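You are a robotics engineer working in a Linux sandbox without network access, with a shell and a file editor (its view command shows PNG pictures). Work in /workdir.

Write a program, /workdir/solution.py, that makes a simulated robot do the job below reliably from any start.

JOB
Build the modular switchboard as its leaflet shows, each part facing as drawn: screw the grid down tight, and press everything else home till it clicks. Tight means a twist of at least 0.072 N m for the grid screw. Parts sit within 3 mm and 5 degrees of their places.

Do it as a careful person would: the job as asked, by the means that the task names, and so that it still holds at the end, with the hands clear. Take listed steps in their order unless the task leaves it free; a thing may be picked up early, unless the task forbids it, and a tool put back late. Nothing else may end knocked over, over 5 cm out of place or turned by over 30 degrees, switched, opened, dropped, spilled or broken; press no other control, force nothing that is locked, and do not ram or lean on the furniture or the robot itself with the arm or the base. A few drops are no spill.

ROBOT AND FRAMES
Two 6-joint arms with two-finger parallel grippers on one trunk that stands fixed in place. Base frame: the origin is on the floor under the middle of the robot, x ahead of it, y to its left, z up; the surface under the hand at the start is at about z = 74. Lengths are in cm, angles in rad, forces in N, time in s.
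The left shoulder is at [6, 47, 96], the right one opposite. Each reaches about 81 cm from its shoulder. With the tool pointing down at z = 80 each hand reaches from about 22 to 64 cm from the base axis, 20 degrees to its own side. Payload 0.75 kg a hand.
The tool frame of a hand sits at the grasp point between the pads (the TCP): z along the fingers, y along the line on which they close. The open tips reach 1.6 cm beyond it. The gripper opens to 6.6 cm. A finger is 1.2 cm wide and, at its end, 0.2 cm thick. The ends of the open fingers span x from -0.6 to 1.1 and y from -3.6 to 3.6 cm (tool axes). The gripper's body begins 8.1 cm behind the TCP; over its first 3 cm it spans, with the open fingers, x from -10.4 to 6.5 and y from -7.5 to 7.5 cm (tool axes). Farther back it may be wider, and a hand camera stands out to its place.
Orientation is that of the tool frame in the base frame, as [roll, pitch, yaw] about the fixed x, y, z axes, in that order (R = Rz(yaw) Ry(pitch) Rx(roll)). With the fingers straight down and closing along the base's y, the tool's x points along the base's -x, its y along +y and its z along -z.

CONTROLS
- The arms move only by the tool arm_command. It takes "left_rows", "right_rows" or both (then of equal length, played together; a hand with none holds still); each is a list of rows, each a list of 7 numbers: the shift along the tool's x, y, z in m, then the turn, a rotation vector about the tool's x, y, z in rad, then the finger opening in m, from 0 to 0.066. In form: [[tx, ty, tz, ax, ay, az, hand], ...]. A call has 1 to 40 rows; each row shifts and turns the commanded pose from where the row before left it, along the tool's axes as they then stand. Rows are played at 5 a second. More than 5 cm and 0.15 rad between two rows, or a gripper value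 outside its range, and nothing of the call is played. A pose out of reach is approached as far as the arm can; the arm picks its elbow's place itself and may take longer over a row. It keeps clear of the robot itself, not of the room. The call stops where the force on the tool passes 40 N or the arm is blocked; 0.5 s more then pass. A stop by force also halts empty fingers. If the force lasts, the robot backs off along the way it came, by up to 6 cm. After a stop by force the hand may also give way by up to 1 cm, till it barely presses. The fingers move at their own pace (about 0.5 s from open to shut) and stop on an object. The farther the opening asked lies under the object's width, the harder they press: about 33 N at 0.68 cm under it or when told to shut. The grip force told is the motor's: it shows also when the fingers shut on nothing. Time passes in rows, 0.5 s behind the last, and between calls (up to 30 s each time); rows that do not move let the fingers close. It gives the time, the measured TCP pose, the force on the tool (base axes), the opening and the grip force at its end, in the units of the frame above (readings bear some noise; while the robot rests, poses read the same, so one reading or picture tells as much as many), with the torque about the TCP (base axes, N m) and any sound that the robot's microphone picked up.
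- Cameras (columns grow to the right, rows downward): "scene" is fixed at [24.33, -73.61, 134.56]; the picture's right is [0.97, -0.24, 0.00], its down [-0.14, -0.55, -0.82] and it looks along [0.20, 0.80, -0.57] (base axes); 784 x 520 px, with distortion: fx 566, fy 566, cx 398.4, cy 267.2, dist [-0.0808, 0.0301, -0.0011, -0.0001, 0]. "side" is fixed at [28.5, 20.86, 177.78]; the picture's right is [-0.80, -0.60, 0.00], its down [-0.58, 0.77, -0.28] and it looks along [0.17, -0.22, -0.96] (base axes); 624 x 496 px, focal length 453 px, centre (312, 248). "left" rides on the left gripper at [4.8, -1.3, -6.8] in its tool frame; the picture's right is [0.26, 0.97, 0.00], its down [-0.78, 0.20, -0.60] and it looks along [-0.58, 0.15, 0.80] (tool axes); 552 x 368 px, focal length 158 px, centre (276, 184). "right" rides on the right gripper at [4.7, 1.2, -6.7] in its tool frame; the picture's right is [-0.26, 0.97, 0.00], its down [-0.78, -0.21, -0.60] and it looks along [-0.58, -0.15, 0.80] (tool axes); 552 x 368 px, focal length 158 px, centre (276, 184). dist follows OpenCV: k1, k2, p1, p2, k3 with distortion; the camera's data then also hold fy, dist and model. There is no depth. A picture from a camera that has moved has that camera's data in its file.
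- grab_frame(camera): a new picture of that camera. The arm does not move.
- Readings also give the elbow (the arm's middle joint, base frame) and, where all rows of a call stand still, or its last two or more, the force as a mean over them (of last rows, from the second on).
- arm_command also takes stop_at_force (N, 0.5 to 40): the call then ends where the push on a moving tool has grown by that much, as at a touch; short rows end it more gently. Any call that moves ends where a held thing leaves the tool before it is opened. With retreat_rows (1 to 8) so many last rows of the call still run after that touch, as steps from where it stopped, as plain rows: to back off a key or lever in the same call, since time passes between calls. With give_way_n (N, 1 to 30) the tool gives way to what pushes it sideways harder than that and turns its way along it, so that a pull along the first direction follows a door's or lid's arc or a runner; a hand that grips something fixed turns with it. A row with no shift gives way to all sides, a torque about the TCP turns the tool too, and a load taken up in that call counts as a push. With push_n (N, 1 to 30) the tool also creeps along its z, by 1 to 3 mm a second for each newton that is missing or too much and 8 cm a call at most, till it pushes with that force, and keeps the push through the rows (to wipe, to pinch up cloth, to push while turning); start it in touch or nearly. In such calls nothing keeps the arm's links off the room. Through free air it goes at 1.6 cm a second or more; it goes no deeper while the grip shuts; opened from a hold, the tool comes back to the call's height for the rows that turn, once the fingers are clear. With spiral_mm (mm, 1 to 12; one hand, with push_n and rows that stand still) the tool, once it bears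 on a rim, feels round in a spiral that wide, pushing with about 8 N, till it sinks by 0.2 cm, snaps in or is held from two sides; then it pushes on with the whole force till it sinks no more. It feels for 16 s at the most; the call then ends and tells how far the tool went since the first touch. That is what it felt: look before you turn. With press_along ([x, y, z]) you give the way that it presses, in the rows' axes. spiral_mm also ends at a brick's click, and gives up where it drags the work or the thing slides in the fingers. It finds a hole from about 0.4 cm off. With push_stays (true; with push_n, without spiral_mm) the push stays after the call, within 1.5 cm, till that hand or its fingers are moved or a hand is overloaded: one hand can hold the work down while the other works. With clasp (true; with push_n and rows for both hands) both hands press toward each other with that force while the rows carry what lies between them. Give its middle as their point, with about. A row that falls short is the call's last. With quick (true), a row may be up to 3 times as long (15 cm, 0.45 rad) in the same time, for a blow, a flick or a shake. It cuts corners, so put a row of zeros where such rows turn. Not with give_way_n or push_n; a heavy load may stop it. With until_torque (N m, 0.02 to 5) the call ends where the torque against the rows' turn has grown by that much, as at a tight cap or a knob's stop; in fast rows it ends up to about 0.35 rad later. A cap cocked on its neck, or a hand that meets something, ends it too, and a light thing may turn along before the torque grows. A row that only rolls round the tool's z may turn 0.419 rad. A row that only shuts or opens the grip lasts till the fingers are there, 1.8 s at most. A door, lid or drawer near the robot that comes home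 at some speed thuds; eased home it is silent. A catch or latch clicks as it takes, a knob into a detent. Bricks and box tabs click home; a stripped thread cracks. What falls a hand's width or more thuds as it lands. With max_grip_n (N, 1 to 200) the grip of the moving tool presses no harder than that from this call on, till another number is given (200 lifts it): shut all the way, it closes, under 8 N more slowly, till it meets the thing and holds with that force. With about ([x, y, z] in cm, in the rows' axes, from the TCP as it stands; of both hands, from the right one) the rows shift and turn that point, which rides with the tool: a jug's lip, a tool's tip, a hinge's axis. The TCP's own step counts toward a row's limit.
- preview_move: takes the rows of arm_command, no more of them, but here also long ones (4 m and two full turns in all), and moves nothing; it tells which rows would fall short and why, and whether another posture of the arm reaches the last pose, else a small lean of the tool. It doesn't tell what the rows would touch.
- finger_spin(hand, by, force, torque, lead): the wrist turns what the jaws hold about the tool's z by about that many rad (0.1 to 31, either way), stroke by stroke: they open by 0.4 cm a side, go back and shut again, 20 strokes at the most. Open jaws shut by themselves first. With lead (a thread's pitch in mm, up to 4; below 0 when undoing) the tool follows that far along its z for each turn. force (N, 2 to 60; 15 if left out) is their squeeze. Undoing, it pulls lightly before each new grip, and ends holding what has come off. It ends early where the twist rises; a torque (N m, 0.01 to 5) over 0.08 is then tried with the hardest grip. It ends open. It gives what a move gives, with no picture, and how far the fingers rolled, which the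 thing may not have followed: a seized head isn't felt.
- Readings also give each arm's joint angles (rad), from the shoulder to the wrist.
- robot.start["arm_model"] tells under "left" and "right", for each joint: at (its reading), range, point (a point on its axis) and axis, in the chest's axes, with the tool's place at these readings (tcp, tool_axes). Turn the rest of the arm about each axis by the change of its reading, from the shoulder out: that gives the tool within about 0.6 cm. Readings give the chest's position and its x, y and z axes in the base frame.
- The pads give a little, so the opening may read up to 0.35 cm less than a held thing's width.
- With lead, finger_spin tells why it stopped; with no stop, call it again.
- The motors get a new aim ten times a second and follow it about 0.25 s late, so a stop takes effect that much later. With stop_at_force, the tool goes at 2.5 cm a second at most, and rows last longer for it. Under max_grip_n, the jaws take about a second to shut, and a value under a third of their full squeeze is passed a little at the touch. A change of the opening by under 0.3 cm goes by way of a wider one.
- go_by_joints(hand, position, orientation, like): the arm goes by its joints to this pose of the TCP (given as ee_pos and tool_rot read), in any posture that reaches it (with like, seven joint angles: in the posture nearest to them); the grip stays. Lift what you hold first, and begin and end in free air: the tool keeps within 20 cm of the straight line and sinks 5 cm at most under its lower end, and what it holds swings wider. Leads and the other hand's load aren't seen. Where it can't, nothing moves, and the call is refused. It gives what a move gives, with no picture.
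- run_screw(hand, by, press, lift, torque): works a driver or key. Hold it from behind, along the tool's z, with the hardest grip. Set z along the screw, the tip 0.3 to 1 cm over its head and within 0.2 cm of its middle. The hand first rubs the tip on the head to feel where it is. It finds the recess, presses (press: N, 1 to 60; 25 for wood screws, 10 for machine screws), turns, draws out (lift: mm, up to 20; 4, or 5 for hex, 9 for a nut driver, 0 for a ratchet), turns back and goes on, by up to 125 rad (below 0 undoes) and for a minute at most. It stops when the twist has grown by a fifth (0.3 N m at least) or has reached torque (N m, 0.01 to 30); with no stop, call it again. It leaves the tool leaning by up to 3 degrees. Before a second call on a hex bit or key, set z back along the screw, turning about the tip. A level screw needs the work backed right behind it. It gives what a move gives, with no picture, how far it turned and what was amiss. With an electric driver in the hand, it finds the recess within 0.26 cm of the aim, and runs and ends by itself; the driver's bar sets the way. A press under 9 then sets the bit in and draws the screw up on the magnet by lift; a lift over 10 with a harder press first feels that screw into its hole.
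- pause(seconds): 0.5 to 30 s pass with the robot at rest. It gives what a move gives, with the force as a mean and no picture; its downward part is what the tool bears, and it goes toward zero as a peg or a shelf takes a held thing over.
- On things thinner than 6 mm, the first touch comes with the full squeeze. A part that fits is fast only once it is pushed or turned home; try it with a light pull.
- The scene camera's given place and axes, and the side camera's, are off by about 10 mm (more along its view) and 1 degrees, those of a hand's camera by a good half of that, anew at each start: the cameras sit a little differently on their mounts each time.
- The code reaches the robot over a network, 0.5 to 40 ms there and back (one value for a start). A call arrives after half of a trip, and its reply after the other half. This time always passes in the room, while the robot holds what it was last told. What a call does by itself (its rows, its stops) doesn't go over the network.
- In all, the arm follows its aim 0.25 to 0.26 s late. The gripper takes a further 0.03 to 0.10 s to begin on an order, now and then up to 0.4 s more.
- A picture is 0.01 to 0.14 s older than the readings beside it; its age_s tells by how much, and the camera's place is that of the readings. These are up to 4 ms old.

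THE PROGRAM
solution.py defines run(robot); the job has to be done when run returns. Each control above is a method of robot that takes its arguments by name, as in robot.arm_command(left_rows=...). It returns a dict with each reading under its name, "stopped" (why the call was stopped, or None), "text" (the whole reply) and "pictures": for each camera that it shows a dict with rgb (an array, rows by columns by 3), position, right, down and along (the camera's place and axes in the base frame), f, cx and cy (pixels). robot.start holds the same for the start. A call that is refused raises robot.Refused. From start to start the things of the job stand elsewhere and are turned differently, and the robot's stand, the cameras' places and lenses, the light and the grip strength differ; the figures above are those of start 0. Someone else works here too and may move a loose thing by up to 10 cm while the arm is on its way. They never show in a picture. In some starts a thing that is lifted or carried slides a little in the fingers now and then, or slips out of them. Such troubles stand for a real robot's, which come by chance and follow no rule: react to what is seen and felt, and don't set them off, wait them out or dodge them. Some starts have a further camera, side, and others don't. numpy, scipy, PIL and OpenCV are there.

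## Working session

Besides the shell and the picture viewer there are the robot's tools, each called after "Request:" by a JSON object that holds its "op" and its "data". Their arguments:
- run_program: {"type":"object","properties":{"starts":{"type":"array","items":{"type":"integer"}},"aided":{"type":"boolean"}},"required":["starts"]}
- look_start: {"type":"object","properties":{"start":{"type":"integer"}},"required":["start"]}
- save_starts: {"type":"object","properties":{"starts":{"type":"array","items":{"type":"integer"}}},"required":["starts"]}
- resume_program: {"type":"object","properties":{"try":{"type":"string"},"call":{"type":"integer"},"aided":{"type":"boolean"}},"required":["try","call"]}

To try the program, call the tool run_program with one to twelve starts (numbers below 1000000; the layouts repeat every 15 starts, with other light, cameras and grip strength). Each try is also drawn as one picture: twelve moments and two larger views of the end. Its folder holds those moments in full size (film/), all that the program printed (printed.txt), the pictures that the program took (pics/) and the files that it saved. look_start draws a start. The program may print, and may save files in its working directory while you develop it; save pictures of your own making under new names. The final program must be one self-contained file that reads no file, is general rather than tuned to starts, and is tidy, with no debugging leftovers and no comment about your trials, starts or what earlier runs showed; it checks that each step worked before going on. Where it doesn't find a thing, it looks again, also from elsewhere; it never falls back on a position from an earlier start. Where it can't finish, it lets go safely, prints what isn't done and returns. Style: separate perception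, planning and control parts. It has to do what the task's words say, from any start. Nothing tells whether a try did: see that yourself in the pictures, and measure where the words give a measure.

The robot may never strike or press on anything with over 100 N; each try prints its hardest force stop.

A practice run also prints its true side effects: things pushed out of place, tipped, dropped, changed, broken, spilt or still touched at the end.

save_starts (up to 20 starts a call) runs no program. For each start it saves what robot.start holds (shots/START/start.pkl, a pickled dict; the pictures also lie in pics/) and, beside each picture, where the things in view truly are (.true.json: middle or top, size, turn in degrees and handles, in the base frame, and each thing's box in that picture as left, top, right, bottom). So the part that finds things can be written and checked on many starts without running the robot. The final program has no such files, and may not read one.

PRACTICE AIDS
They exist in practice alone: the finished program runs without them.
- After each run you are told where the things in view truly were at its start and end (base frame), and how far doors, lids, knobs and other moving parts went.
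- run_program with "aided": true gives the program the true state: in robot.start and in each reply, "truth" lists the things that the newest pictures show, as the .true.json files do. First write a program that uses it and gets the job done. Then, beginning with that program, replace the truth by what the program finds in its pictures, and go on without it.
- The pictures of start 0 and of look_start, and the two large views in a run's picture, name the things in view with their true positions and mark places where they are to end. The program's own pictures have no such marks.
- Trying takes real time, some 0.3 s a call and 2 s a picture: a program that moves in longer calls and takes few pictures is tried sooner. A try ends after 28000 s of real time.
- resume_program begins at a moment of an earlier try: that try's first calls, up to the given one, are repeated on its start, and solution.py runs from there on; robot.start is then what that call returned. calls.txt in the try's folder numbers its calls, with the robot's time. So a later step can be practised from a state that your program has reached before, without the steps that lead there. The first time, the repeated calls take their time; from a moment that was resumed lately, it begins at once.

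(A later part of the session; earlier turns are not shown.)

```bash
cd /workdir && cat src/c_perception.py
```

```text
# ======================================================================================
# Perception
# ======================================================================================


class Picture:
    """One picture of a hand camera, with the arm's state and the camera's pose in the work frame."""

    def __init__(self, shot, joints, opening, mount, camera):
        self.rgb = cv2.GaussianBlur(np.asarray(shot["rgb"], np.float32), (0, 0), 0.7)
        self.focal = shot["f"]
        self.middle = np.array([shot["cx"], shot["cy"]]) - 0.5
        self.size = np.array(self.rgb.shape[1::-1])
        self.joints, self.opening, self.mount, self.camera = joints, opening, mount, camera
        fingers = np.zeros(self.rgb.shape[:2], np.uint8)
        for corners in self.project(apply(self.tool, finger_corners(opening))):
            for piece in np.concatenate([corners[:-1], corners[1:]], 1):
                cv2.fillConvexPoly(fingers, cv2.convexHull(np.round(piece).astype(np.int32)), 1)
        self.fingers = cv2.dilate(fingers, np.ones((9, 9), np.uint8)) > 0

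    @property
    def eye(self):
        return self.camera[:3, 3]

    @property
    def tool(self):
        return self.camera @ inverse(self.mount)

    def project(self, points):
        local = (points - self.eye) @ self.camera[:3, :3]
        return local[..., :2] / np.maximum(local[..., 2:], 0.02) * self.focal + self.middle

    def shows(self, points):
        """Whether the points lie in the picture, and off the fingers or between them."""
        pixels, tool = self.project(points), self.tool
        inside = np.clip(pixels, 4, self.size - 5)
        between = (abs((points - tool[:3, 3]) @ tool[:3, :3]) < [4, self.opening / 2 + 0.25, 3]).all(-1)
        return (inside == pixels).all(-1) & (between | ~self.fingers[inside[..., 1].astype(int), inside[..., 0].astype(int)])

    def colours(self, pixels):
        flat = pixels.reshape(-1, 2).astype(np.float32)
        padded = np.resize(flat, (len(flat) // 1024 + 1, 1024, 2))
        values = cv2.remap(self.rgb, padded, None, cv2.INTER_LINEAR, borderMode=cv2.BORDER_REPLICATE)
        return values.reshape(-1, 3)[:len(flat)].reshape(pixels.shape[:-1] + (3,))

    def tones(self, points):
        """Logarithms of the colours at the points: lightness, red over blue, green over both."""
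        return np.log(self.colours(self.project(points)) + 8) @ np.array([[1 / 3] * 3, [1, 0, -1], [-0.5, 1, -0.5]]).T

    def mat_tone(self):
        points = lattice(np.arange(MAT_X[0] + 0.7, MAT_X[1]), np.arange(MAT_Y[0] + 0.5, MAT_Y[1]), [0])
        points = points[self.shows(points)]
        points = points[~self.blocked(points, [Thing(BOX)], 0.3)]
        tones = self.tones(points[np.argsort(length(points - self.eye))])
        tones = tones[tones[:, 1] < -0.15][:300]
        return np.median(tones, 0) if len(tones) > 10 else np.array([4.4, -0.35, 0.01])

    def blocked(self, points, things, margin=-0.03):
        hidden = np.zeros(len(points), bool)
        rays = unit(points - self.eye)
        for thing in things:
            near = ~hidden & (length(np.cross(rays, thing.pose[:3, 3] - self.eye)) < thing.shape.radius + 0.5)
            if near.any():
                hidden[near] = thing.hides(self.eye, points[near], margin)
        return hidden


@dataclass
class Fit:
    pose: np.ndarray
    information: np.ndarray
    sought: int
    found: int
    contrast: float  # like found, but faint edges such as wood grain count for little

    @property
    def share(self):
        return self.found / max(self.sought, 1)

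    @property
    def score(self):
        return self.contrast / (self.sought + 3)


def edge_points(picture, thing, others, spacing=6.0):
    """Points along the edges of the thing that the picture should show, and the edges' normals in it."""
    edges = apply(thing.pose, thing.shape.outline(apply(inverse(thing.pose), picture.eye)))
    along = edges[:, 1] - edges[:, 0]
    sight = edges.mean(1) - picture.eye
    counts = np.minimum(length(np.cross(along, sight)) / length(sight) ** 2 * picture.focal / spacing + 0.85, 60)
    index = np.repeat(np.arange(len(edges)), counts.astype(int))
    fractions = (np.arange(len(index)) - np.searchsorted(index, index) + 0.8) / (counts.astype(int)[index] + 0.6)
    points = edges[index, 0] + fractions[:, None] * along[index]
    pixels = picture.project(points)
    tangents = unit(picture.project(points + 1e-3 * along[index]) - pixels)
    keep = picture.shows(points) & (length(points - picture.eye) < 55)
    keep[keep] = ~picture.blocked(points[keep], [thing, *others])
    return points[keep], tangents[keep, ::-1] * [-1, 1]


def nearest_edges(picture, pixels, normals, reach):
    """Where the colour changes most within reach of the pixels, along the normals, and by how much."""
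    steps = np.arange(-reach - 1.5, reach + 1.6, 0.5)
    sideways = np.array([-2, -0.7, 0.7, 2])[:, None, None, None] * (normals[:, ::-1] * [-1, 1])[:, None]
    profile = picture.colours(pixels[:, None] + steps[:, None] * normals[:, None] + sideways).mean(0)
    change = length(profile[:, 2:] - profile[:, :-2])
    before, at, after, steps = change[:, :-2], change[:, 1:-1], change[:, 2:], steps[2:-2]
    score = ((at >= before) & (at > after)) * np.sqrt(at) * np.exp(-0.5 * (steps / (0.6 * reach)) ** 2)
    best = np.arange(len(pixels)), score.argmax(1)
    bend = np.minimum(before[best] - 2 * at[best] + after[best], -1e-6)
    offsets = steps[best[1]] + np.clip(0.25 * (before[best] - after[best]) / bend, -0.5, 0.5)
    return pixels + offsets[:, None] * normals, at[best] * (score[best] > 0)


def fit_edges(sights, pose, covariance, reaches, others=()):
    """Moves a pose, within its covariance, till the edges of the things that ride on it match the pictures.

    Each sight is a picture with these things, placed relative to the pose; the others may hide them.
    """
    guess, stiffness = pose, np.linalg.inv(covariance)
    for reach in reaches:
        local, planes, depths, strengths = [], [], [], []
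        for picture, things in sights:
            placed = [Thing(thing.shape, pose @ thing.pose) for thing in things]
            for thing in placed:
                points, normals = edge_points(picture, thing, [t for t in (*placed, *others) if t is not thing])
                pixels, strength = nearest_edges(picture, picture.project(points), normals, reach)
                view = inverse(picture.camera)[:3]
                planes.append(np.c_[normals * picture.focal, ((picture.middle - pixels) * normals).sum(1)] @ view)
                depths.append(np.tile(view[2], (len(points), 1)))
                local.append(apply(inverse(pose), points))
                strengths.append(strength)
        local, planes, depths, strengths = map(np.concatenate, (local, planes, depths, strengths))
        for scale in np.maximum(reach * 0.5 ** np.arange(5), 0.2 * reach + 0.2):
            points = apply(pose, local)
            depth = np.maximum((points * depths[:, :3]).sum(1) + depths[:, 3], 0.1)
            misses = ((points * planes[:, :3]).sum(1) + planes[:, 3]) / depth
            slopes = np.c_[planes[:, :3], np.cross(points - pose[:3, 3], planes[:, :3])] / depth[:, None]
            weights = np.minimum(strengths / 8, 1) ** 2 / (1 + (misses / scale) ** 2) ** 2 / max(1, scale) ** 2
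            information = slopes.T @ (slopes * weights[:, None])
            pull = slopes.T @ (weights * misses) + stiffness @ difference(pose, guess)
            pose = nudged(pose, -np.linalg.solve(information + stiffness, pull))
    contrast = strengths / (strengths + 10) @ np.exp(-0.5 * (misses / 0.8) ** 2)
    return Fit(pose, information, len(misses), int(((abs(misses) < 1) & (strengths > 3)).sum()), contrast)


class Calibration:
    """Where one arm's tool and camera truly are, learnt from pictures of its fingers and of the bench."""

    OFFSETS, SAG, ORIGIN, MOUNT = slice(0, 6), slice(6, 12), slice(12, 15), slice(15, 21)
    PRIOR = np.array([0.04, 0.02, 0.02, 0.05, 0.05, 0.05] + [0.01] * 6 + [30, 30, 0.5] + [0.7] * 3 + [0.012] * 3)
    SCATTER = spread(0.05, 0.05, 0.05, 0.003, 0.003, 0.003)

    def __init__(self, linkage, given_mount):
        self.linkage, self.given_mount = linkage, given_mount
        self.guess = np.zeros(len(self.PRIOR))
        self.guess[self.ORIGIN] = 45, 0, MAT_HEIGHT
        self.values, self.covariance = self.guess.copy(), spread(*self.PRIOR)
        self.stiffness = np.linalg.inv(self.covariance)
        self.views = []

    @property
    def mount(self):
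        return nudged(self.given_mount, self.values[self.MOUNT])

    @property
    def base(self):
        """The robot's base frame in the work frame."""
        return shift(*-self.values[self.ORIGIN])

    def error(self, q):
        return self.values[self.OFFSETS] + self.values[self.SAG] * self.linkage.weight_levers(q)

    def tool(self, q):
        return self.base @ self.linkage.pose(q + self.error(q))

    def joints(self, tools):
        """What the motors read when the tool is at these poses of the work frame."""
        true = self.linkage.joints(inverse(self.base) @ tools)
        return true - self.error(true - self.error(true))

    def camera(self, q):
        """The camera's pose, and its step for a unit change of each calibration value."""
        tool, motion = self.linkage.motion(q + self.error(q))
        camera = tool @ self.mount
        motion = lever(camera[:3, 3] - tool[:3, 3]) @ motion
        return self.base @ camera, np.hstack([motion, motion * self.linkage.weight_levers(q), -np.eye(6, 3),
                                              np.kron(np.eye(2), tool[:3, :3])])

    def learn_mount(self, mount, information):
        known = np.linalg.inv(np.linalg.inv(information + np.eye(6)) + spread(*[0.015] * 3, *[0.002] * 3))
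        block_of = self.MOUNT, self.MOUNT
        self.stiffness[block_of] = np.diag(self.PRIOR[self.MOUNT] ** -2) + known
        self.values[self.MOUNT] = self.guess[self.MOUNT] = difference(mount, self.given_mount)
        self.covariance = np.linalg.inv(self.stiffness)

    def learn_view(self, q, camera, information):
        self.views.append((q, camera, np.linalg.inv(np.linalg.inv(information + 1e-3 * np.eye(6)) + self.SCATTER)))
        if len(self.views) > 60:
            del self.views[20]
        for _ in range(4 if len(self.views) < 12 else 1):
            stiffness, pull = self.stiffness.copy(), self.stiffness @ (self.guess - self.values)
            for joints, seen, weight in self.views:
                expected, slopes = self.camera(joints)
                miss = difference(seen, expected)
                if len(self.views) > 8:
                    weight = weight / np.sqrt(1 + miss @ weight @ miss / 12)
                stiffness += slopes.T @ weight @ slopes
                pull += slopes.T @ weight @ miss
            self.covariance = np.linalg.inv(stiffness)
            self.values = self.values + self.covariance @ pull

    def revise(self, pictures, things):
        """Learns anew from all these pictures, each fitted with the knowledge of all. Tells how well they fit."""
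        fits = []
        for picture in pictures:
            picture.camera = self.camera(picture.joints)[0]
            fits.append(hunt_camera(picture, 4 * self.doubt(picture.joints), things))
            picture.camera = fits[-1].pose
        self.views = []
        for picture, fit in zip(pictures, fits):
            if fit.share > 0.75:
                self.learn_view(picture.joints, fit.pose, fit.information)
        return np.median([fit.share for fit in fits])

    def doubt(self, q):
        """The covariance of the camera's pose."""
        slopes = self.camera(q)[1]
        return slopes @ self.covariance @ slopes.T + 2 * self.SCATTER


def locate(pictures, thing, covariance, reaches, others=()):
    """Fits the pose of one thing to the pictures."""
    return fit_edges([(picture, [Thing(thing.shape)]) for picture in pictures], thing.pose, covariance, reaches, others)


def locate_camera(sights, covariance, reaches, others=()):
    """Fits the pose of the camera, the same in all the sights, to things whose places are known."""
    camera = sights[0][0].camera
    riding = [(picture, [Thing(t.shape, inverse(camera) @ t.pose) for t in things]) for picture, things in sights]
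    fit = fit_edges(riding, camera, covariance, reaches, others)
    return replace(fit, pose=camera @ inverse(fit.pose) @ camera)


def hunt_camera(picture, covariance, things, others=()):
    """Fits a camera whose pose is in wide doubt; each fit is tried again from where it would be one edge off."""
    expected = picture.camera
    blur = picture.focal * np.sqrt(np.trace(covariance[:3, :3]) / picture.eye[2] ** 2 + np.trace(covariance[3:, 3:]))
    reaches = [reach for reach in (14, 9, 6, 4) if reach < 3 * blur] + [3, 2]
    best = locate_camera([(picture, things)], covariance, reaches, others)
    at_box = lever(BOX_TOP * Z - picture.eye)[:3]
    steps = covariance @ at_box.T @ np.linalg.inv(at_box @ covariance @ at_box.T + spread(0.05, 0.05, 0.1))
    for _ in range(4 if blur > 4 or best.share < 0.85 else 0):
        fits = [best]
        for step in np.r_[steps.T, -steps.T] * np.tile([1, 1, 1.5], 2)[:, None]:
            picture.camera = nudged(best.pose, step)
            fits.append(locate_camera([(picture, things)], covariance, (6, 4, 3, 2), others))
        best = max(fits, key=lambda fit: fit.score + 0.01 * (fit is best))
        if best is fits[0]:
            break
    picture.camera = expected
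    return best


def place_camera(picture, covariance, things, others, load):
    """Fits the camera to near things, whose edges may lie close together or behind the load in the hand."""
    expected, best = picture.camera, None
    for x, y in ((0, 0), (0.25, 0), (-0.25, 0), (0, 0.25), (0, -0.25)):
        picture.camera = shift(x, y) @ expected
        for reaches, margin in (((6, 4, 3), 0.2), ((2, 2), 0.1)):
            held = [Thing(load.shape.grown(margin), picture.tool @ load.pose)] if load else []
            fit = locate_camera([(picture, things)], covariance, reaches, others + held)
            picture.camera = fit.pose
        if best is None or fit.share > best.share + 0.03:
            best = fit
        if best.share > 0.92:
            break
    return best


def find_mount(pictures):
    """The camera's pose in the tool frame, from pictures of the dark fingers before a light wall."""
    given = pictures[0].mount
    offsets = lattice(*[np.linspace(-1.8, 1.8, 25)] * 3)
    contrast, sights = 0, []
    for picture in pictures:
        picture.camera = given
        picture.fingers[:] = False
        fingers = Thing(Shape(finger_edges(picture.opening, picture.eye)))
        points, normals = edge_points(picture, fingers, [], 12)
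        cores = np.c_[0.3 + 0 * points[:, 0], np.sign(points[:, 1]) * (picture.opening / 2 + 0.55), 0 * points[:, 0]]
        normals *= np.sign(((picture.project(points) - picture.project(cores)) * normals).sum(1))[:, None]
< truncated lines 294-356 >
...space(1.0, 1.75, 6)]
        wall, top = (apply(part.pose, lattice(xs, [side * y], [z])) for y, z in ((0.9, 3.65), (0.45, 3.77)))
        foot, head, along = picture.project(apply(part.pose, [(1.4, 0, 3.5), (1.4, 0, 3.8), (0, 0, 3.5)]))
        width = abs(np.linalg.det([head - foot, unit(along - foot)]))
        if width > 0.7 and picture.shows(wall).all() and not picture.blocked(wall, others, 0.1).any():
            shade = (picture.tones(top) - picture.tones(wall))[:, 0] @ np.sign(xs) / 6
            evidence += np.clip(50 * (width - 0.4) * shade, -12, 12)
    return evidence


def arrow_evidence(pictures, part, others):
    """The log odds that the grid's yellow arrow points the way that its pose has it."""
    evidence = 0.0
    points = apply(part.pose, lattice([-0.42, 0.42], [-0.42, 0.42], [0.5]))
    for picture in pictures:
        if picture.shows(points).all() and not picture.blocked(points, others).any():
            evidence += np.clip(15 * picture.tones(points)[:, 1] @ [1, 1, -1, -1], -12, 12)
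    return evidence


FACING_SIGNS = {ROCKER: rocker_evidence, GRID: arrow_evidence}
CELL = 0.125
SURE, LIKELY = 0.7, 0.42  # the marks from which on a part counts as seen: anywhere, and where it was before


def edge_field(pictures, low, high, height, things):
    """How edges run on a level plane where the pictures agree: complex numbers at twice their normals' angle."""
    rows, columns = np.ceil(np.subtract(high, low) / CELL / 4).astype(int)
    coarse = lattice(low[0] + CELL * (4 * np.arange(rows) + 1.5), low[1] + CELL * (4 * np.arange(columns) + 1.5), [height])
    plane = np.array([[0, CELL, low[0]], [CELL, 0, low[1]], [0, 0, height], [0, 0, 1]])
    size = 4 * columns, 4 * rows
    total, weights = np.zeros(size[::-1], np.complex64), 0.02
    for picture in pictures:
        distance = length(coarse - picture.eye)
        weight = picture.shows(coarse) * (distance < 36) * (picture.eye[2] - height) / distance * (15 / distance) ** 2
        weight[weight > 0] *= ~picture.blocked(coarse[weight > 0], things)
        if weight.max() > 0:
            lens = np.array([[picture.focal, 0, picture.middle[0]], [0, picture.focal, picture.middle[1]], Z])
            flat = cv2.warpPerspective(picture.rgb, lens @ inverse(picture.camera)[:3] @ plane, size,
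                                       flags=cv2.WARP_INVERSE_MAP | cv2.INTER_LINEAR, borderMode=cv2.BORDER_REPLICATE)
            slopes = cv2.Scharr(flat, -1, 0, 1, scale=1 / 32) + 1j * cv2.Scharr(flat, -1, 1, 0, scale=1 / 32)
            squares = np.einsum("ijk,ijk->ij", slopes, slopes)
            weight = cv2.resize(np.maximum(weight, 0).reshape(rows, columns).astype(np.float32), size)
            total += squares * (weight / (abs(squares) + 60))
            weights += weight
    return total / weights


def top_outline(shape, pose):
    """The main edges of a shape as seen from above: their height, and points and directions as complex numbers."""
    eye = apply(inverse(pose), 6 * shape.radius * Z)
    points, ways = [], []
    for start, end in shape.outline(eye):
        way = pose[:3, :3] @ (end - start)
        count = int(length(way[:2]) / 0.05)
        points += [start + (i + 0.5) / count * (end - start) for i in range(count)]
        ways += [unit(way[:2])] * count
    shown = ~shape.hides(eye, np.array(points))
    points, ways = apply(pose, points)[shown], np.array(ways)[shown]
    height = np.percentile(points[:, 2], 55, method="nearest")
    level = abs(points[:, 2] - height) < 0.3
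    return round(height, 2), points[level, :2] @ [1, 1j], ways[level] @ [1, 1j]


def outline_matches(field, points, ways, sector, count):
    """The places (from the field's corner) and the yaws within the sector at which an outline lies best."""
    radius = abs(points).max()
    stride = 4 if radius > 8 else 1
    cell = stride * CELL
    field = field.reshape(len(field) // stride, stride, -1, stride).mean((1, 3))
    half = int(radius / cell) + 3
    yaws = np.linspace(0, sector, int(sector * radius / (2.5 * cell)) + 1, endpoint=False)
    best, best_yaw = np.full(field.shape, -1.0, np.float32), np.zeros(field.shape)
    for yaw in yaws:
        spots, pattern = points * np.exp(1j * yaw) / cell, np.zeros((2 * half + 1,) * 2, np.complex64)
        np.add.at(pattern, tuple(np.round([spots.real, spots.imag]).astype(int) + half), -ways ** 2 * np.exp(2j * yaw))
        match = sum(cv2.filter2D(np.ascontiguousarray(of(field)), -1, np.ascontiguousarray(of(pattern)),
                                 borderType=cv2.BORDER_CONSTANT) for of in (np.real, np.imag)) / len(points)
        best, best_yaw = np.maximum(best, match), np.where(match > best, yaw, best_yaw)
    peaks = np.argwhere((best == cv2.dilate(best, np.ones((13, 13)))) & (best > 0.2 / stride ** 0.5))
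    peaks = peaks[np.argsort(-best[tuple(peaks.T)])[:count]]
    return [(peak * cell + (cell - CELL) / 2, best_yaw[tuple(peak)]) for peak in peaks]


def resting_poses(kind, tipped):
    """The ways in which a part lies on a level plane, with the turn after which each looks the same from above."""
    if kind is DRIVER:
        return [(DRIVER_LYING, 2 * np.pi)]
    if not tipped:
        return [(shift(), 2 * np.pi / kind.outlines)]
    poses = []
    for rotation, repeats in ((np.pi * X, kind.outlines), (np.pi / 2 * X, 1), (np.pi / 2 * Y, 1))[:2 + (kind.outlines == 2)]:
        corners = apply(turn(rotation), kind.shape.edges.reshape(-1, 3))
        middle = (corners.min(0) + corners.max(0)) / 2
        poses.append((shift(-middle[0], -middle[1], -corners[:, 2].min()) @ turn(rotation), 2 * np.pi / repeats))
    return poses


def nearest_pictures(pictures, thing, count):
    points = apply(thing.pose, thing.shape.surface())
    worth = np.array([p.shows(points).mean() / length(p.eye - points.mean(0)) ** 2 for p in pictures])
    return [pictures[i] for i in np.argsort(-worth)[:count] if worth[i] > max(0.25 * worth.max(), 3e-4)]


def examine(pictures, kind, pose, others, habit=0.0):
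    """Fits a part of this kind near the pose and turns it the right way round. Gives it with a mark of about 1.

    The habit is by how much another way round must look better than the given one.
    """
    pictures = nearest_pictures(pictures, Thing(kind.shape, pose), 6)
    turns = kind.turns(kind.outlines)[:kind.outlines // kind.symmetry]
    if min(colour_miss(pictures, Part(kind, pose @ t), others) for t in turns) > 0.66:
        return 0.0, None
    tilt = 0.01 if tilt_of(pose) < 0.05 else 0.1
    scale = pictures[0].focal / length(pictures[0].eye - pose[:3, 3])
    reaches = [reach for reach in (9, 6, 4) if reach < scale * (0.3 + 0.04 * kind.shape.radius)] + [3, 2]
    covariance = spread(0.3, 0.3, 0.03 + 2 * tilt, tilt, tilt, 0.1)
    fits = [locate(pictures, Thing(kind.shape, pose @ shift(z=along)), covariance, reaches, others)
            for along in ((0, 0.8, -0.8, 1.6) if kind is DRIVER else (0,))]
    pose = max(fits, key=lambda fit: fit.share).pose
    unhidden = sum(len(edge_points(picture, Thing(kind.shape, pose), [])[0]) for picture in pictures)
    marked = []
    for t in turns:
        fit = locate(pictures, Thing(kind.shape, pose @ t), covariance / 4, [2], others)
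        part = Part(kind, fit.pose)
        part.evidence = FACING_SIGNS[kind](pictures, part, others) if kind in FACING_SIGNS else 0.0
        marked.append((fit.found / max(fit.sought + 3, 0.75 * unhidden) + 0.25 - colour_miss(pictures, part, others), part))
    return max(marked, key=lambda entry: entry[0] + 0.1 * entry[1].evidence + habit * (entry is marked[0]))


def recognise(pictures, part, others):
    """Looks for a known part within a few millimetres of its pose. Gives a mark, and the part as it is seen."""
    best = 0.0, None
    for x, y in ((0, 0), (0, 0.5), (0, -0.5), (0.5, 0), (-0.5, 0)):
        mark, seen = examine(pictures, part.kind, shift(x, y) @ part.pose, others, habit=0.1)
        if mark > best[0] + 0.04:
            best = mark, seen
        if best[0] > 0.95:
            break
    return best


def overlap(part, others):
    core = apply(part.pose, (part.shape.surface() + part.shape.surface().mean(0)) / 2)
    return any(other.distance(core).min() < 0 or part.distance(apply(other.pose, other.shape.centres)).min() < 0
               for other in others)


def can_rest(part, things):
    """Whether something bears the part, and nothing else takes up its room."""
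    footprint = apply(part.pose, part.shape.surface())
    footprint[:, 2] = footprint[:, 2].min()
    return min(thing.distance(footprint).min() for thing in things) < 0.3 and not overlap(part, things)


def find_parts(pictures, kinds, areas, things, tipped=False):
    """Finds parts of these kinds, each at most as often as it is listed, that rest on the areas (low, high, z)."""
    found, fields = [], {}
    for _, group in itertools.groupby(sorted(kinds, key=lambda k: -k.shape.radius), lambda k: k.shape.radius > 2.5):
        wanted, marked, known = list(group), [], [*things, *found]
        for kind, area in itertools.product(dict.fromkeys(wanted), range(len(areas))):
            low, high, z = np.subtract(areas[area][0], 4), np.add(areas[area][1], 4), areas[area][2]
            for rest, sector in resting_poses(kind, tipped):
                height, points, ways = top_outline(kind.shape, rest)
                if (area, height) not in fields:
                    fields[area, height] = edge_field(pictures, low, high, z + height, known)
                count = int(np.clip(np.prod(high - low) / 60, 4, 14))
                for place, yaw in outline_matches(fields[area, height], points, ways, sector, count):
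                    pose = shift(*low + place, z) @ turn(yaw * Z) @ rest
                    if (place > 3).all() and (place < high - low - 3).all():
                        marked.append(examine(pictures, kind, pose, known))
        for mark, part in sorted(marked, key=lambda entry: -entry[0]):
            if mark > 0.4: part.mark = mark  #dbg
            if mark > SURE and part.kind in wanted and can_rest(part, [*things, *found]):
                wanted.remove(part.kind)
                found.append(part)
    return found


def locate_held(picture, shape, holds):
    """Fits the pose, in the tool's frame, of the part between the fingers.

    It is near one of the given holds, unless it has slid or swung. Gives the fit and the hold to expect from now on.
    """
    tool, tiny = picture.tool, shape.high[0] < 0.5
    axes = np.kron(np.eye(2), tool[:3, :3]) @ lever(holds[0][:3, 3] - PAD)

    def fitted(hold, play, reaches):
        covariance = axes @ spread(play, 0.04, play, 0.07 if tiny else 0.02, 0.3 * play, 0.02) @ axes.T
        fit = locate([picture], Thing(shape, tool @ hold), covariance, reaches)
        return replace(fit, pose=inverse(tool) @ fit.pose)

    def moved(xs, zs, pitches):
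        return [fitted(shift(*PAD + [x, 0, z]) @ turn(pitch * Y) @ shift(*-PAD) @ hold, 0.16, reaches)
                for x, z, pitch in lattice(xs, zs, pitches)]

    def merit(fit):
        odds = 0.25 * abs(difference(fit.pose, hold)[4]) - (fit is still) * (0.08 if tiny else 0.025)
        return fit.contrast / max(fit.sought, still.sought, 1) - odds

    reaches = (6, 4, 3, 2) if shape.radius > 3 else (3, 2)
    still, hold = max(((fitted(hold, 0.08, reaches), hold) for hold in holds), key=lambda pair: pair[0].score)
    best = max([still, *moved(np.linspace(-0.6, 0.6, 5), [0, 0.3] if tiny else [-0.3, 0, 0.3, 0.6], [0])], key=merit)
    if best.share < (0.55 if tiny else 0.85):
        best = max([best, *moved([-0.4, 0, 0.4], [0, 0.4], np.array([-2, -1, 1, 2]) * min(0.2, 0.8 / shape.radius))], key=merit)
    return best, (hold if best is still and shape.radius < 3 else best.pose)


def trace_blade(picture, background, pose, reach):
    """Where the screwdriver's blade shows against an earlier picture without it, within reach of its given pose.

    Gives its tip and a point on its shaft, both on the plane through the given axis that faces the camera.
    """
    cell, axis = 0.03, pose[:3, 2]
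    across = unit(np.cross(axis, picture.eye - pose[:3, 3]))
    lateral, axial = np.arange(-reach - 1, reach + 1, cell), np.arange(-reach - 1, 8, cell)
    points = pose[:3, 3] + axial[:, None, None] * axis + lateral[:, None] * across
    behind = picture.eye + unit(points - picture.eye) * length(pose[:3, 3] - picture.eye)
    shown = picture.shows(points) & background.shows(behind)
    change = np.log((picture.colours(picture.project(points)) + 15) / (background.colours(background.project(behind)) + 15))
    change = np.clip(length(change - np.median(change[shown], 0)) - 0.1, 0, 1.2) * shown
    ridge = cv2.filter2D(np.minimum(change, 0.4), -1, np.repeat([[-1, 0, 1, 1, 0, -1]], [7, 3, 7, 8, 3, 7], 1) / 14)
    rows, columns = np.flatnonzero(axial > 0.5)[::3], np.flatnonzero(abs(lateral) < reach)
    slopes = np.linspace(-0.06, 0.06, 25)[:, None] - lateral[columns] / HANDLE
    lines = np.clip(columns[:, None] + np.round(slopes[..., None] * axial / cell).astype(int), 5, len(lateral) - 6)
    scores = ridge[rows, lines[..., rows]].mean(-1)
    line = lines[np.unravel_index(scores.argmax(), scores.shape)]
    band = np.take_along_axis(change, np.clip(line[:, None] + np.arange(-20, 21), 0, len(lateral) - 1), 1)
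    heights, widths = np.meshgrid(np.arange(-25, 26) * cell, abs(np.arange(-15, 16)) * cell, indexing="ij")
    point = np.float32(widths < np.minimum(0.25, 0.07 + 0.5 * heights)) * (heights > 0)
    match = cv2.matchTemplate(np.float32(band), point, cv2.TM_CCOEFF_NORMED)[axial[25:-25] < reach]
    row, column = np.add(np.unravel_index(match.argmax(), match.shape), (25, -5))
    trace_blade.seen = change, match.max(), scores.max(), row, line  #dbg
    if match.max() < 0.6:
        return None
    return points[row, line[row] + column], points[-1, line[-1]]


def locate_driver(sights, pose, reach):
    """The screwdriver's pose from pictures with their backgrounds; None unless each of them shows its blade."""
    about_handle = lever(-HANDLE * pose[:3, 2])
    covariance = about_handle @ spread(0.4, 0.4, 0.4 * reach, 0.03 * reach, 0.03 * reach, 1e-3) @ about_handle.T
    stiffness, pull = np.linalg.inv(covariance), np.zeros(6)
    for picture, background in sights:
        seen = trace_blade(picture, background, pose, reach)
        if seen is None:
            return None
        for point, height in zip(seen, (0, 8)):
            ray, offset = point - picture.eye, height * pose[:3, 2]
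            across = unit(np.cross(pose[:3, 2], ray))
            for normal in (across / 0.06,) if height else (across / 0.02, unit(np.cross(across, ray)) / 0.04):
                slope = normal @ lever(offset)[:3]
                stiffness += np.outer(slope, slope)
                pull += slope * (normal @ (point - pose[:3, 3] - offset))
    return nudged(pose, np.linalg.solve(stiffness, pull))
```

```bash
cd /workdir && sed -n 292,358p src/c_perception.py
```

```text
        cores = np.c_[0.3 + 0 * points[:, 0], np.sign(points[:, 1]) * (picture.opening / 2 + 0.55), 0 * points[:, 0]]
        normals *= np.sign(((picture.project(points) - picture.project(cores)) * normals).sum(1))[:, None]
        pixels = picture.project(points - offsets[:, None])
        for distance in (-5, -2, 2, 5):
            light = np.minimum(picture.colours(pixels + distance * normals).mean(-1), 130)
            contrast = contrast + np.sign(distance) * light.sum(1)
        sights.append((picture, [fingers]))
    for picture in pictures:
        picture.camera = shift(*offsets[np.argmax(contrast)]) @ given
    return locate_camera(sights, spread(*Calibration.PRIOR[Calibration.MOUNT]), (8, 4, 2))


def find_box(picture):
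    """The camera's pose in the work frame, from a picture whose camera is roughly placed over the mat."""
    cell = 0.5
    axis = np.arange(-50, 50, cell)
    points = lattice(axis, axis, [BOX_TOP - 1]).reshape(len(axis), len(axis), 3)
    rgb = picture.colours(picture.project(points)) + 10
    wood = np.clip((rgb[..., 0] - rgb[..., 2]) / (rgb[..., 0] + rgb[..., 2]) - 0.1, -0.25, 0.25) * picture.shows(points)
    near = np.arange(-18, 18.1, cell)
    candidates = []
    for yaw in np.arange(-16, 17, 4) * DEG:
        gap = (abs(apply(turn(-yaw * Z), lattice(near, near, [0]))[:, :2]) - [BOX_X, BOX_Y]).max(1)
        pattern = ((gap < 0.3) * 1.0 - 1.3 * ((gap > 0.3) & (gap < 4))).reshape(len(near), len(near))
        match = cv2.filter2D(wood, -1, pattern, borderType=cv2.BORDER_CONSTANT)
        x, y, _ = points.reshape(-1, 3)[match.argmax()]
        candidates.append((match.max(), turn(-yaw * Z) @ shift(-x, -y) @ picture.camera))
    fits = []
    for _, camera in sorted(candidates, key=lambda candidate: -candidate[0])[:4]:
        about_box = lever(camera[:3, 3] - BOX_TOP * Z)
        covariance = about_box @ spread(2, 2, 2, 0.07, 0.07, 0.07) @ about_box.T
        for scale in (0.95, 1.0, 1.05):
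            picture.camera = shift(*camera[:3, 3] * (scale - 1)) @ camera
            picture.camera = locate_camera([(picture, [Thing(BOX)])], covariance, (8, 5, 3)).pose
            fits.append(locate_camera([(picture, [Thing(BOX), Thing(BENCH)])], covariance, (6, 3, 2)))
    picture.camera = max(fits, key=lambda fit: fit.contrast).pose
    return hunt_camera(picture, covariance, [Thing(BOX), Thing(BENCH)])


def colour_miss(pictures, part, others):
    """How badly the colours of the part's patches match the pictures, from 0 to 1."""
    spots = np.array(part.kind.patches)
    points, normals = apply(part.pose, spots[:, :3]), spots[:, 3:6] @ part.pose[:3, :3].T
    upright = 1 - np.maximum(normals[:, 2:], 0)
    expected, tolerance = spots[:, 6:9] - upright * [0.9, 0, 0], spots[:, 9:] + upright * [0.3, 0.1, 0.02]
    misses, weights = np.zeros(len(spots)), np.zeros(len(spots))
    for picture in pictures:
        sight = picture.eye - points
        weight = picture.shows(points) * np.maximum((unit(sight) * normals).sum(1) - 0.3, 0) * (20 / length(sight)) ** 3
        weight *= ~picture.blocked(points + 0.05 * normals, [part, *others])
        errors = picture.tones(points) - picture.mat_tone - expected
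        hand_shadow = np.interp(length(sight).mean(), [9, 18], [0.9, 0.1])
        errors[:, 0] -= np.clip(weight @ errors[:, 0] / (weight.sum() + 1e-9), -hand_shadow, 0.1)
        squares = ((errors / tolerance) ** 2).sum(1)
        misses, weights = misses + weight * squares / (squares + 4), weights + weight
    counts = np.minimum(weights, 0.5 * weights.max()) * (1 - 0.7 * upright[:, 0])
    return float(counts @ (misses / (weights + 1e-9)) / counts.sum()) if counts.any() else 1.0


def rocker_evidence(pictures, part, others):
    """The log odds that a rocker's raised end, whose walls lie in shade, is where its pose has it."""
    evidence = 0.0
    for picture in pictures:
        side = np.sign(apply(inverse(part.pose), picture.eye)[1])
        xs = np.r_[np.linspace(1.0, 1.75, 6), -np.linspace(1.0, 1.75, 6)]
        wall, top = (apply(part.pose, lattice(xs, [side * y], [z])) for y, z in ((0.9, 3.65), (0.45, 3.77)))
        foot, head, along = picture.project(apply(part.pose, [(1.4, 0, 3.5), (1.4, 0, 3.8), (0, 0, 3.5)]))
```

```bash
cd /workdir && cat src/d_planning.py
```

```text
# ======================================================================================
# Planning
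# ======================================================================================

LEANS = lattice(*[np.linspace(-40, 40, 9) * DEG] * 2, [0])
ATTITUDES = np.array([turn(lean) @ turn(roll * Z) @ FINGERS_DOWN for lean in LEANS[length(LEANS) < 43 * DEG]
                      for roll in np.arange(-180, 180, 20) * DEG])
FINGER_GAP, SEAT_GAP = 0.9, 0.25  # how much wider than a part the fingers open: on the bench, and in the box
SKEWS = np.arange(-45, 46, 15) * DEG  # closing fingers turn a part that lies this much askew to them
RELAY_COST, SKEW_COST = 5, 12
STROKE = 5.2  # how far the wrist turns a screw in one go
SWING = np.linspace(0.84, -0.84, 22)  # the headings through which a level hand turns the upright screwdriver
DRIVER_RELAY = shift(*RACK_PLACES[0] + np.array([0, 1.6, -0.35])) @ turn(-93.7 * DEG * X) @ shift(z=-HANDLE)


class Failure(Exception):
    """A step did not work."""


def strain(arm, tools):
    """How hard it is for the arm to work finely at these tool poses; infinite where it cannot get there."""
    linkage, q = arm.linkage, arm.calibration.joints(tools)
    spare = (np.minimum(q - linkage.low, linkage.high - q) / [0.1, 0.04, 0.1, 0.1, 0.06, 0.15]).min(-1)
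    bend = np.minimum(q[..., 2], (q + arm.calibration.error(q))[..., 2]) - linkage.crank
    stretch = 1 / np.sin(np.maximum(bend, 0.1) / 2)
    cost = 0.5 * np.maximum(stretch - 2, 0) ** 2 + np.maximum(2 - spare, 0) ** 2
    return np.where((spare > 1) & (bend > 0.3) & (linkage.posture * q[..., 4] > 0.3) & (abs(q[..., 3]) < 1.6), cost, np.inf)


def clearance(body, tools, things):
    """For each tool pose, the least room between the body (points with their margins) and the things."""
    points, margins = body
    if tools[..., 0, 0].size * len(points) > 40_000:
        return np.concatenate([clearance(body, half, things) for half in np.array_split(tools, 2)])
    placed = points @ np.swapaxes(tools[..., :3, :3], -1, -2) + tools[..., None, :3, 3]
    room = np.full(placed.shape[:-1], 5.0)
    for thing in things:
        local = apply(inverse(thing.pose), placed)
        near = ((local > thing.shape.low - 4) & (local < thing.shape.high + 4)).all(-1)
        room[near] = np.minimum(room[near], thing.shape.distance(local[near]))
    return (room - margins).min(-1)


def within_reach(arm, tool, pivot=np.zeros(3)):
    """The tool pose, leant towards the shoulder about a point of its frame as far as it takes for the arm to reach it."""
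    shoulder = apply(arm.calibration.base, arm.linkage.shoulder)
    for _ in range(45):
        if length(tool[:3, 3] - tool[:3, 2] * arm.linkage.hand - shoulder) < arm.linkage.span - 1.2:
            break
        lean = DEG * unit(np.cross(shoulder - tool[:3, 3], tool[:3, 2]))
        tool = nudged(tool @ shift(*pivot), np.r_[0, 0, 0, lean]) @ shift(*-pivot)
    return tool


def sweep(arm, start, goal, pace=1.0):
    """Tool poses, a row apart, along a straight line; the last joint turns evenly, within its range."""
    rolls = arm.calibration.joints(np.array([start, goal]))[:, 5]
    swing = unit(np.cross(start[:3, 2], goal[:3, 2])) * np.arccos(np.clip(start[:3, 2] @ goal[:3, 2], -1, 1))
    way = goal[:3, 3] - start[:3, 3]
    count = int(max(length(way) / 3.5, (np.ptp(rolls) + length(swing) + length(way[:2]) / 50) / 0.13) / pace) + 1
    poses = []
    for fraction in np.arange(1, count) / count:
        pose = within_reach(arm, nudged(start, fraction * np.r_[way, swing]))
        roll = rolls[0] + fraction * (rolls[1] - rolls[0]) - arm.calibration.joints(pose)[5]
        poses.append(pose @ turn(arm.linkage.sense * roll * Z))
    return poses + [goal]


def route(arm, goal, things):
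    """The lowest free way to the goal: straight up, across, and straight down."""
    start, body = arm.tool, arm.body()
    tips = [pose[2, 3] for pose in (start, goal)]
    best, least = None, np.inf
    retreats = np.array([(0, 0), (-5, 0), (0, 5), (-10, 0), (-3, 10)]) * [1, np.sign(arm.linkage.shoulder[1])]
    for retreat, rise in itertools.product(retreats, (0, 1.5, 3, 4.5, 6, 8, 10, 13, 16)):
        ends = [within_reach(arm, shift(z=max(min(tips) + rise - pose[2, 3], 0)) @ pose) for pose in (start, goal)]
        stops = [ends[0], *(within_reach(arm, shift(*retreat) @ end) for end in ends if retreat.any()), ends[1]]
        across = [pose for a, b in itertools.pairwise(stops) for pose in sweep(arm, a, b)]
        if np.isinf(strain(arm, np.array(across))).any():
            continue
        room = clearance(body, np.array([ends[0], *across]), things)
        risk = (np.maximum(1.8 - room, 0) ** 3).sum()
        if room.min() > -0.6 and risk < 0.9 * least:
            best, least = sweep(arm, start, ends[0], 0.6) + across + sweep(arm, ends[1], goal, 0.5), risk
        if least == 0:
            break
    if best is None:
        raise Failure("there is no free way for the arm")
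    return best


def viewpoints(arm, target, distance, things, glance=0.0):
    """Free tool poses from which the hand camera has the target in the open part of its picture, a glance aside."""
    eye = arm.calibration.mount[:3, 3]
    tools, outward = ATTITUDES.copy(), unit(eye * [1, 1, 0])
    tools[:, :3, 3] = target - tools[:, :3, :3] @ (eye + distance * apply(turn(glance * outward), unit(Z - 0.2 * outward)))
    tools = tools[strain(arm, tools) < 2]
    return tools[clearance(arm.body(), tools, things) > 2]


def search_pattern(near):
    """Points to look at, each with the camera's distance: three rounds over the bench, outwards from a point."""
    views = []
    for distance, offset in ((17, 0), (14, 4), (21, -3)):
        targets = lattice(np.array([-10, 2, 13]) + offset / 2, np.arange(-36, 37, 9) + offset, [2])
        targets[:, 2] += 3 * (abs(targets[:, :2]) < [BOX_X, BOX_Y]).all(1)
        views += [(target, distance) for target in targets[np.argsort(length(targets[:, :2] - near[:2]))]]
    return views


def grasps(kind):
    """Tool poses in the part's frame that hold it, and the part's width between the pads."""
    tools, widths = [], []
    for (point, heading, width), half, pitch in itertools.product(kind.grips, (0, np.pi), range(-180, 180, 6)):
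        tools.append(shift(*point) @ turn((heading + half + np.pi / 2) * Z) @ turn(pitch * DEG * Y)
                     @ FINGERS_DOWN @ shift(*-PAD))
        widths.append(width)
    return np.array(tools), np.array(widths)


def posture_cost(arm, tools):
    tilt = np.arccos(np.clip(-tools[..., 2, 2], -1, 1))
    camera_high = np.maximum(tools[..., 2, 0], 0)
    cost = strain(arm, tools) + (tilt / (30 * DEG)) ** 2 + (tools[..., 2, 1] / 0.15) ** 2 + 2 * camera_high
    return np.where((tilt < 56 * DEG) & (abs(tools[..., 2, 1]) < 0.4), cost, np.inf)


def crowding_cost(arm, tools, opening, things):
    """The cost of the hand's nearness to things while it comes straight down to the tool poses."""
    body = hand_points(min(opening, WIDEST), arm.calibration.mount)
    room = np.min([clearance(body, shift(z=rise) @ tools, things) for rise in (0, 1, 2.5, 4.5)], 0)
    near_edge = [thing for thing in things if isinstance(thing, Part) and thing.pose[0, 3] < MAT_X[0] + 2]
    lack = np.maximum(0.6 - room, 1.4 - clearance(body, tools, near_edge))
    return np.where(room > -0.1, (np.maximum(lack, 0) / 0.33) ** 2, np.inf)


def grasp_costs(arm, tools, openings, things):
    """What it costs to have the hand at each of the tool poses, with the fingers that far open."""
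    costs = posture_cost(arm, tools)
    for opening in set(openings):
        chosen = (costs < 30) & (openings == opening)
        costs[chosen] += crowding_cost(arm, tools[chosen], opening, things)
    return np.where((costs < 30) & (openings < WIDEST), costs, np.inf)


def askew(tools, widths, skew):
    """The grasps turned about the upright through their pads, and the openings that they then need."""
    pads = tools[:, :3, :3] @ PAD + tools[:, :3, 3]
    turned = turn(skew * Z) @ tools
    turned[:, :3, 3] += pads - apply(turn(skew * Z), pads)
    return turned, (widths + 2.3 * abs(np.sin(skew))) / np.cos(skew) + FINGER_GAP


@dataclass
class Carry:
    """One way to take a part and to put it somewhere else."""
    cost: float = np.inf
    arm: object = None
    take: np.ndarray = None  # the tool in the part's frame as the fingers close
    opening: float = 0.0
    held: np.ndarray = None  # the part in the tool's frame once they have closed
    width: float = 0.0
    goal: np.ndarray = None
    final: bool = True  # whether the goal is the part's seat, and not a place to change the grasp
    then: object = None  # the carry that is to follow

    def ends(self, pose):
        """The tool's poses wherever it takes or leaves a part that starts from this pose."""
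        return [pose @ self.take, self.goal @ inverse(self.held), *(self.then.ends(self.goal) if self.then else ())]


def cheapest(carries):
    return min(carries, key=lambda carry: carry.cost, default=Carry())


def plan_direct(arms, kind, pose, goals, things, gap=FINGER_GAP, skews=(0,)):
    """The best way to move a part to one of the goals in a single grasp, which opens by the gap there."""
    tools, widths = grasps(kind)
    carries = []
    for arm, skew in itertools.product(arms, skews):
        takes, openings = askew(pose @ tools, widths, skew)
        costs = grasp_costs(arm, takes, openings, things) + SKEW_COST * abs(skew)
        usable = np.flatnonzero(np.isfinite(costs))
        for goal in goals if len(usable) else ():
            total = costs[usable] + 1.5 * grasp_costs(arm, goal @ tools[usable], widths[usable] + gap, things)
            i = usable[total.argmin()]
            carries.append(Carry(total.min(), arm, inverse(pose) @ takes[i], openings[i], inverse(tools[i]), widths[i], goal))
    return cheapest(carries)


def free_places(kind, rests, things):
    """Poses on the mat, in these ways of resting, where the part has room all round; for a plate, the empty racks."""
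    if kind.plate:
        places = np.array([shift(*place) @ t for place in RACK_PLACES for t in kind.turns(2)])
        return places[clearance((kind.shape.surface() * 0.9, 0), shift(z=0.3) @ places, things) > 0.1]
    spots = [shift(*spot) for spot in lattice(np.arange(-10.6, 18, 1.5), np.arange(-38, 38, 1.5), [0])]
    yaws = kind.turns(1 if kind.symmetry == ROUND and len(rests) == 1 else 12)
    places = (np.array(spots)[:, None] @ np.array([yaw @ rest for yaw in yaws for rest in rests])).reshape(-1, 4, 4)
    corners = kind.shape.corners() @ np.swapaxes(places[:, :3, :3], 1, 2) + places[:, None, :3, 3]
    places = places[((corners[..., 0] > MAT_X[0]) & (abs(corners[..., 1]) < MAT_Y[1])).all(1)]
    others = [thing for thing in things if thing.shape is not BENCH]
    for points, rise in ((kind.shape.corners(), 0), (kind.shape.surface(), 0), (kind.shape.surface(), 1.5)):
        places = places[clearance((points, 0), shift(z=rise) @ places, others) > 1.0]
    return places


def plan_relay(arms, part, places, things, goals=(), skews=(0,)):
    """A carry to one of the places; where goals are given, to one from which a second carry leads to them."""
    tools, widths = grasps(part.kind)

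    def ease(ends):
        costs = np.full(len(places), np.inf)
        for arm in arms:
            there = np.min([grasp_costs(arm, *end, things) for end in ends], 0)
            usable = np.argsort(there)[:min(np.isfinite(there).sum(), 80)]
            here = posture_cost(arm, places[:, None] @ tools[usable])
            costs = np.minimum(costs, (there[usable] + here).min(1, initial=np.inf))
        return costs

    rough = ease([askew(part.pose @ tools, widths, skew) for skew in skews])
    if goals:
        rough += ease([(goal @ tools, widths + SEAT_GAP) for goal in goals])
    best, tried = Carry(), 0
    while rough.min(initial=np.inf) < best.cost - 1 and tried < (10 if best.arm else 60):
        place, tried = places[rough.argmin()], tried + 1
        rough += 1.5 * (length(places[:, :3, 3] - place[:3, 3]) < 2) * (places[:, :3, 0] @ place[:3, 0] > 0.8)
        first = plan_direct(arms, part.kind, part.pose, [place], things, skews=skews)
        if goals:
            first.then = plan_direct(arms, part.kind, place, goals, things, SEAT_GAP)
            first.cost += first.then.cost
        best = cheapest([best, first])
    return replace(best, cost=best.cost + RELAY_COST, final=False)


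def plan_towards(arms, parts, seat_pose, things):
    """Of these like parts the one that is the easiest to bring to the seat, and its next carry."""
    kind = parts[0].kind
    goals = [seat_pose @ t for t in kind.turns(kind.symmetry)]

    def direct(part, around):
        return plan_direct(arms, kind, part.pose, goals, around, SEAT_GAP)

    def relay(part, around):
        return plan_relay(arms, part, free_places(kind, [shift()], around), around, goals)

    def fetch(part, around):
        """Brings nearer what no hand can take squarely, and lays on its side what lies upside down."""
        sides = [rest @ t for rest, _ in resting_poses(kind, True)[1:] for t in kind.turns(2)]
        if tilt_of(part.pose) > 2:
            return plan_relay(arms, part, free_places(kind, sides, around), around)
        if tilt_of(part.pose) > 1 or np.isinf(plan_direct(arms, kind, part.pose, [part.pose], around).cost):
            return plan_relay(arms, part, free_places(kind, [shift()], around), around, skews=SKEWS)
        return Carry()

    best = parts[0], Carry()
    for (good_enough, way), part in itertools.product(((0, direct), (RELAY_COST + 4, relay), (99, fetch)), parts):
        if best[1].cost > good_enough:
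            carry = way(part, [thing for thing in things if thing is not part])
            best = min(best, (part, carry), key=lambda plan: plan[1].cost)
    return best


def plan_carry(arms, parts, seat_pose, things, loose):
    """The next part to take, and its carry: one of these like parts, or a loose one that is in the hand's way."""
    part, carry = plan_towards(arms, parts, seat_pose, things)
    if np.isfinite(carry.cost):
        return part, carry
    movable = [other for other in loose if other not in parts and not other.kind.plate]
    part, carry = plan_towards(arms, parts, seat_pose, [thing for thing in things if thing not in movable])
    if np.isfinite(carry.cost):
        ends = np.array(carry.ends(part.pose))
        hand = hand_points(carry.opening, carry.arm.calibration.mount)
        kept_free = [Thing(Shape(solids=block(9, 5, -12, 2, -2)), end) for end in ends]
        rooms = {other: min(clearance(hand, ends, [other]).min(), clearance((part.shape.surface(), 0.5), carry.goal, [other]))
                 for other in movable}
        for other in sorted((other for other in movable if rooms[other] < 0.5), key=rooms.get):
            around = [thing for thing in things if thing is not other]
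            aside = plan_relay(arms, other, free_places(other.kind, [shift()], around + kept_free), around)
            if np.isfinite(aside.cost):
                return other, aside
    raise Failure(f"no hand can take the {part.kind.name} where it lies")


def plan_set_down(arm, things):
    """A free place near the hand where it can stand or lay down what it holds."""
    kind = arm.load.kind
    lying = [rest @ t for rest, _ in resting_poses(kind, True) for t in kind.turns(kind.outlines)]
    for rests in ([shift()], lying):
        places = free_places(kind, rests, things)
        tools = places @ inverse(arm.load.pose)
        costs = posture_cost(arm, tools) + 0.05 * length(tools[:, :3, 3] - arm.tool[:3, 3])
        near = np.argsort(costs)[:200]
        costs = costs[near] + crowding_cost(arm, tools[near], arm.width + FINGER_GAP, things)
        if np.isfinite(costs).any():
            return places[near[costs.argmin()]]
    raise Failure(f"there is no place to put the {kind.name} down")


def plan_press(arms, part, point, things):
    """The arm, the opening and the tool's pose with which the fingertips touch the part on both sides of the point."""
    tools, widths = grasps(part.kind)
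    tools, openings = part.pose @ tools, 0.5 * widths
    lowest = FINGERTIP - np.clip(5 * tools[:, 2, :1], -0.48, 0.48) * X
    tools[:, :3, 3] = point - (tools[:, :3, :3] @ lowest[..., None])[..., 0]
    costs = np.array([grasp_costs(arm, shift(z=0.2) @ tools, openings, things) for arm in arms])
    if np.isinf(costs.min()):
        raise Failure(f"no hand can press on the {part.kind.name}")
    arm, best = np.unravel_index(costs.argmin(), costs.shape)
    return arms[arm], openings[best], tools[best]


def plan_turning(arms, point):
    """The arm that can best spin its upright tool over the point, and the tool's pose at the start of a stroke."""
    options = []
    for arm in arms:
        tool = within_reach(arm, shift(*point) @ FINGERS_DOWN @ shift(z=-FINGERTIP[2]))
        tool = shift(*point - apply(tool, FINGERTIP * Z)) @ tool
        tool = tool @ turn(-arm.linkage.sense * arm.calibration.joints(tool)[5] * Z)
        options.append((strain(arm, tool) + 100 * tilt_of(tool @ FINGERS_DOWN), arm, tool @ turn(-STROKE / 2 * Z)))
    cost, arm, tool = min(options, key=lambda option: option[0])
    if np.isinf(cost):
        raise Failure("no hand can stand upright over the screw")
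    return arm, tool


def handle_holds(stations, pitches, depths):
    """Poses of the screwdriver across the fingers, with its tip on the camera's side and pitched forward."""
    return [shift(*FINGERTIP - depth * Z) @ turn(-(90 + pitch) * DEG * Y) @ shift(z=-station)
            for station, pitch, depth in lattice(stations, pitches, depths)]


WORKING_HOLDS = handle_holds([HANDLE], [0, 5], [1.25, 1.1, 0.95, 0.8])
FAR_HOLDS = handle_holds([HANDLE, HANDLE + 3], [0, 10, 20, 25, 30, 35], [1.05, 0.85, 0.7, 0.55])


def plan_handling(arm, pose, holds, things):
    """The best of these holds for a screwdriver that lies at the pose. The goal is that pose, spun to suit the hand."""
    spun, width, carries = pose @ np.array(DRIVER.turns(120)), 2 * DRIVER.shape.high[0], []
    for hold in holds:
        tools, fingertip = spun @ inverse(hold), apply(inverse(hold), FINGERTIP)
        costs = strain(arm, tools) + 10 * (1 + tools[:, 2, 2]) - 16 * length(fingertip[:2]) + abs(fingertip[2] - HANDLE)
        usable = np.flatnonzero((costs < 20) & (tools[:, 2, 2] < -0.6))
        if len(usable):
            costs = costs[usable] + crowding_cost(arm, tools[usable], width + FINGER_GAP, things)
            carries.append(Carry(costs.min(), arm, inverse(hold), width + FINGER_GAP, hold, width, spun[usable[costs.argmin()]]))
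    return cheapest(carries)


def plan_laying(arm, places, things):
    """The first of these places at which the hand can let go of the screwdriver, just above it if need be."""
    for place, rise in itertools.product(places, (0.1, 0.35, 0.6)):
        carry = plan_handling(arm, shift(z=rise) @ place, [arm.load.pose], things)
        if np.isfinite(carry.cost):
            return carry.goal
    raise Failure("there is no place to put the screwdriver down")


def driving_pose(arm, hold, tip, heading):
    """The tool's pose that has the screwdriver upright on its tip, swung by the heading out of the arm's plane."""
    outward, fingers = tip - apply(arm.calibration.base, arm.linkage.shoulder), hold[2, :3]
    yaw = np.arctan2(outward[1], outward[0]) - np.arctan2(fingers[1], fingers[0]) + heading
    return shift(*tip) @ turn(yaw * Z) @ inverse(hold)


def driving_room(arm, head):
    """The room that the screwdriver and the hand take up while they work over a screw's head."""
    hand = Shape(solids=span((-24, 3.5), (-5.8, 5.8), (-32, -3)) + span((0, 6.6), (-3, 3), (-10, -6)))
    return [Thing(Shape(solids=drum(0.5, 0, 10) + drum(2, 10, 35)), shift(*head)),
            *(Thing(hand, driving_pose(arm, arm.load.pose, head, heading)) for heading in SWING[::7])]


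def plan_watching(arm, picture, point, things):
    """The two tool poses from which the camera that took the picture best tells where a blade stands over the point."""
    tools, blade = np.empty((0, 4, 4)), point + np.array([*ring(0.7, 0), *ring(1.5, 3), *ring(1, 6.5)])
    for distance, glance in lattice([12, 14, 16, 19, 22, 26], [0, -0.4, 0.4, -0.7, 0.7]):
        if len(tools) < 600:
            more = viewpoints(arm, point + 2.5 * Z, distance, things, glance)
            cameras = more @ arm.calibration.mount
            shown = picture.shows(apply(picture.camera, (blade - cameras[:, None, :3, 3]) @ cameras[:, :3, :3])).all(1)
            steep = unit(cameras[:, :3, 3] - point)[:, 2] > 0.4
            tools = np.concatenate([tools, more[shown & steep & (arm.calibration.joints(more)[:, 4] > 0.5)]])
    rays = (tools @ arm.calibration.mount)[:, :3, 3] - point
    blur = length(rays) / np.sqrt(length(unit(rays)[:, :2]))
    joints = arm.calibration.joints(tools)
    costs = np.hypot(blur[:, None], blur) / (length(np.cross(unit(rays)[:, None], unit(rays))) + 1e-6)
    costs *= 1 + 0.06 * length(joints[:, None] - joints)
    if costs.min(initial=np.inf) > 200:
        raise Failure("the other hand cannot watch the screw")
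    return [tools[i] for i in np.unravel_index(costs.argmin(), costs.shape)]
```

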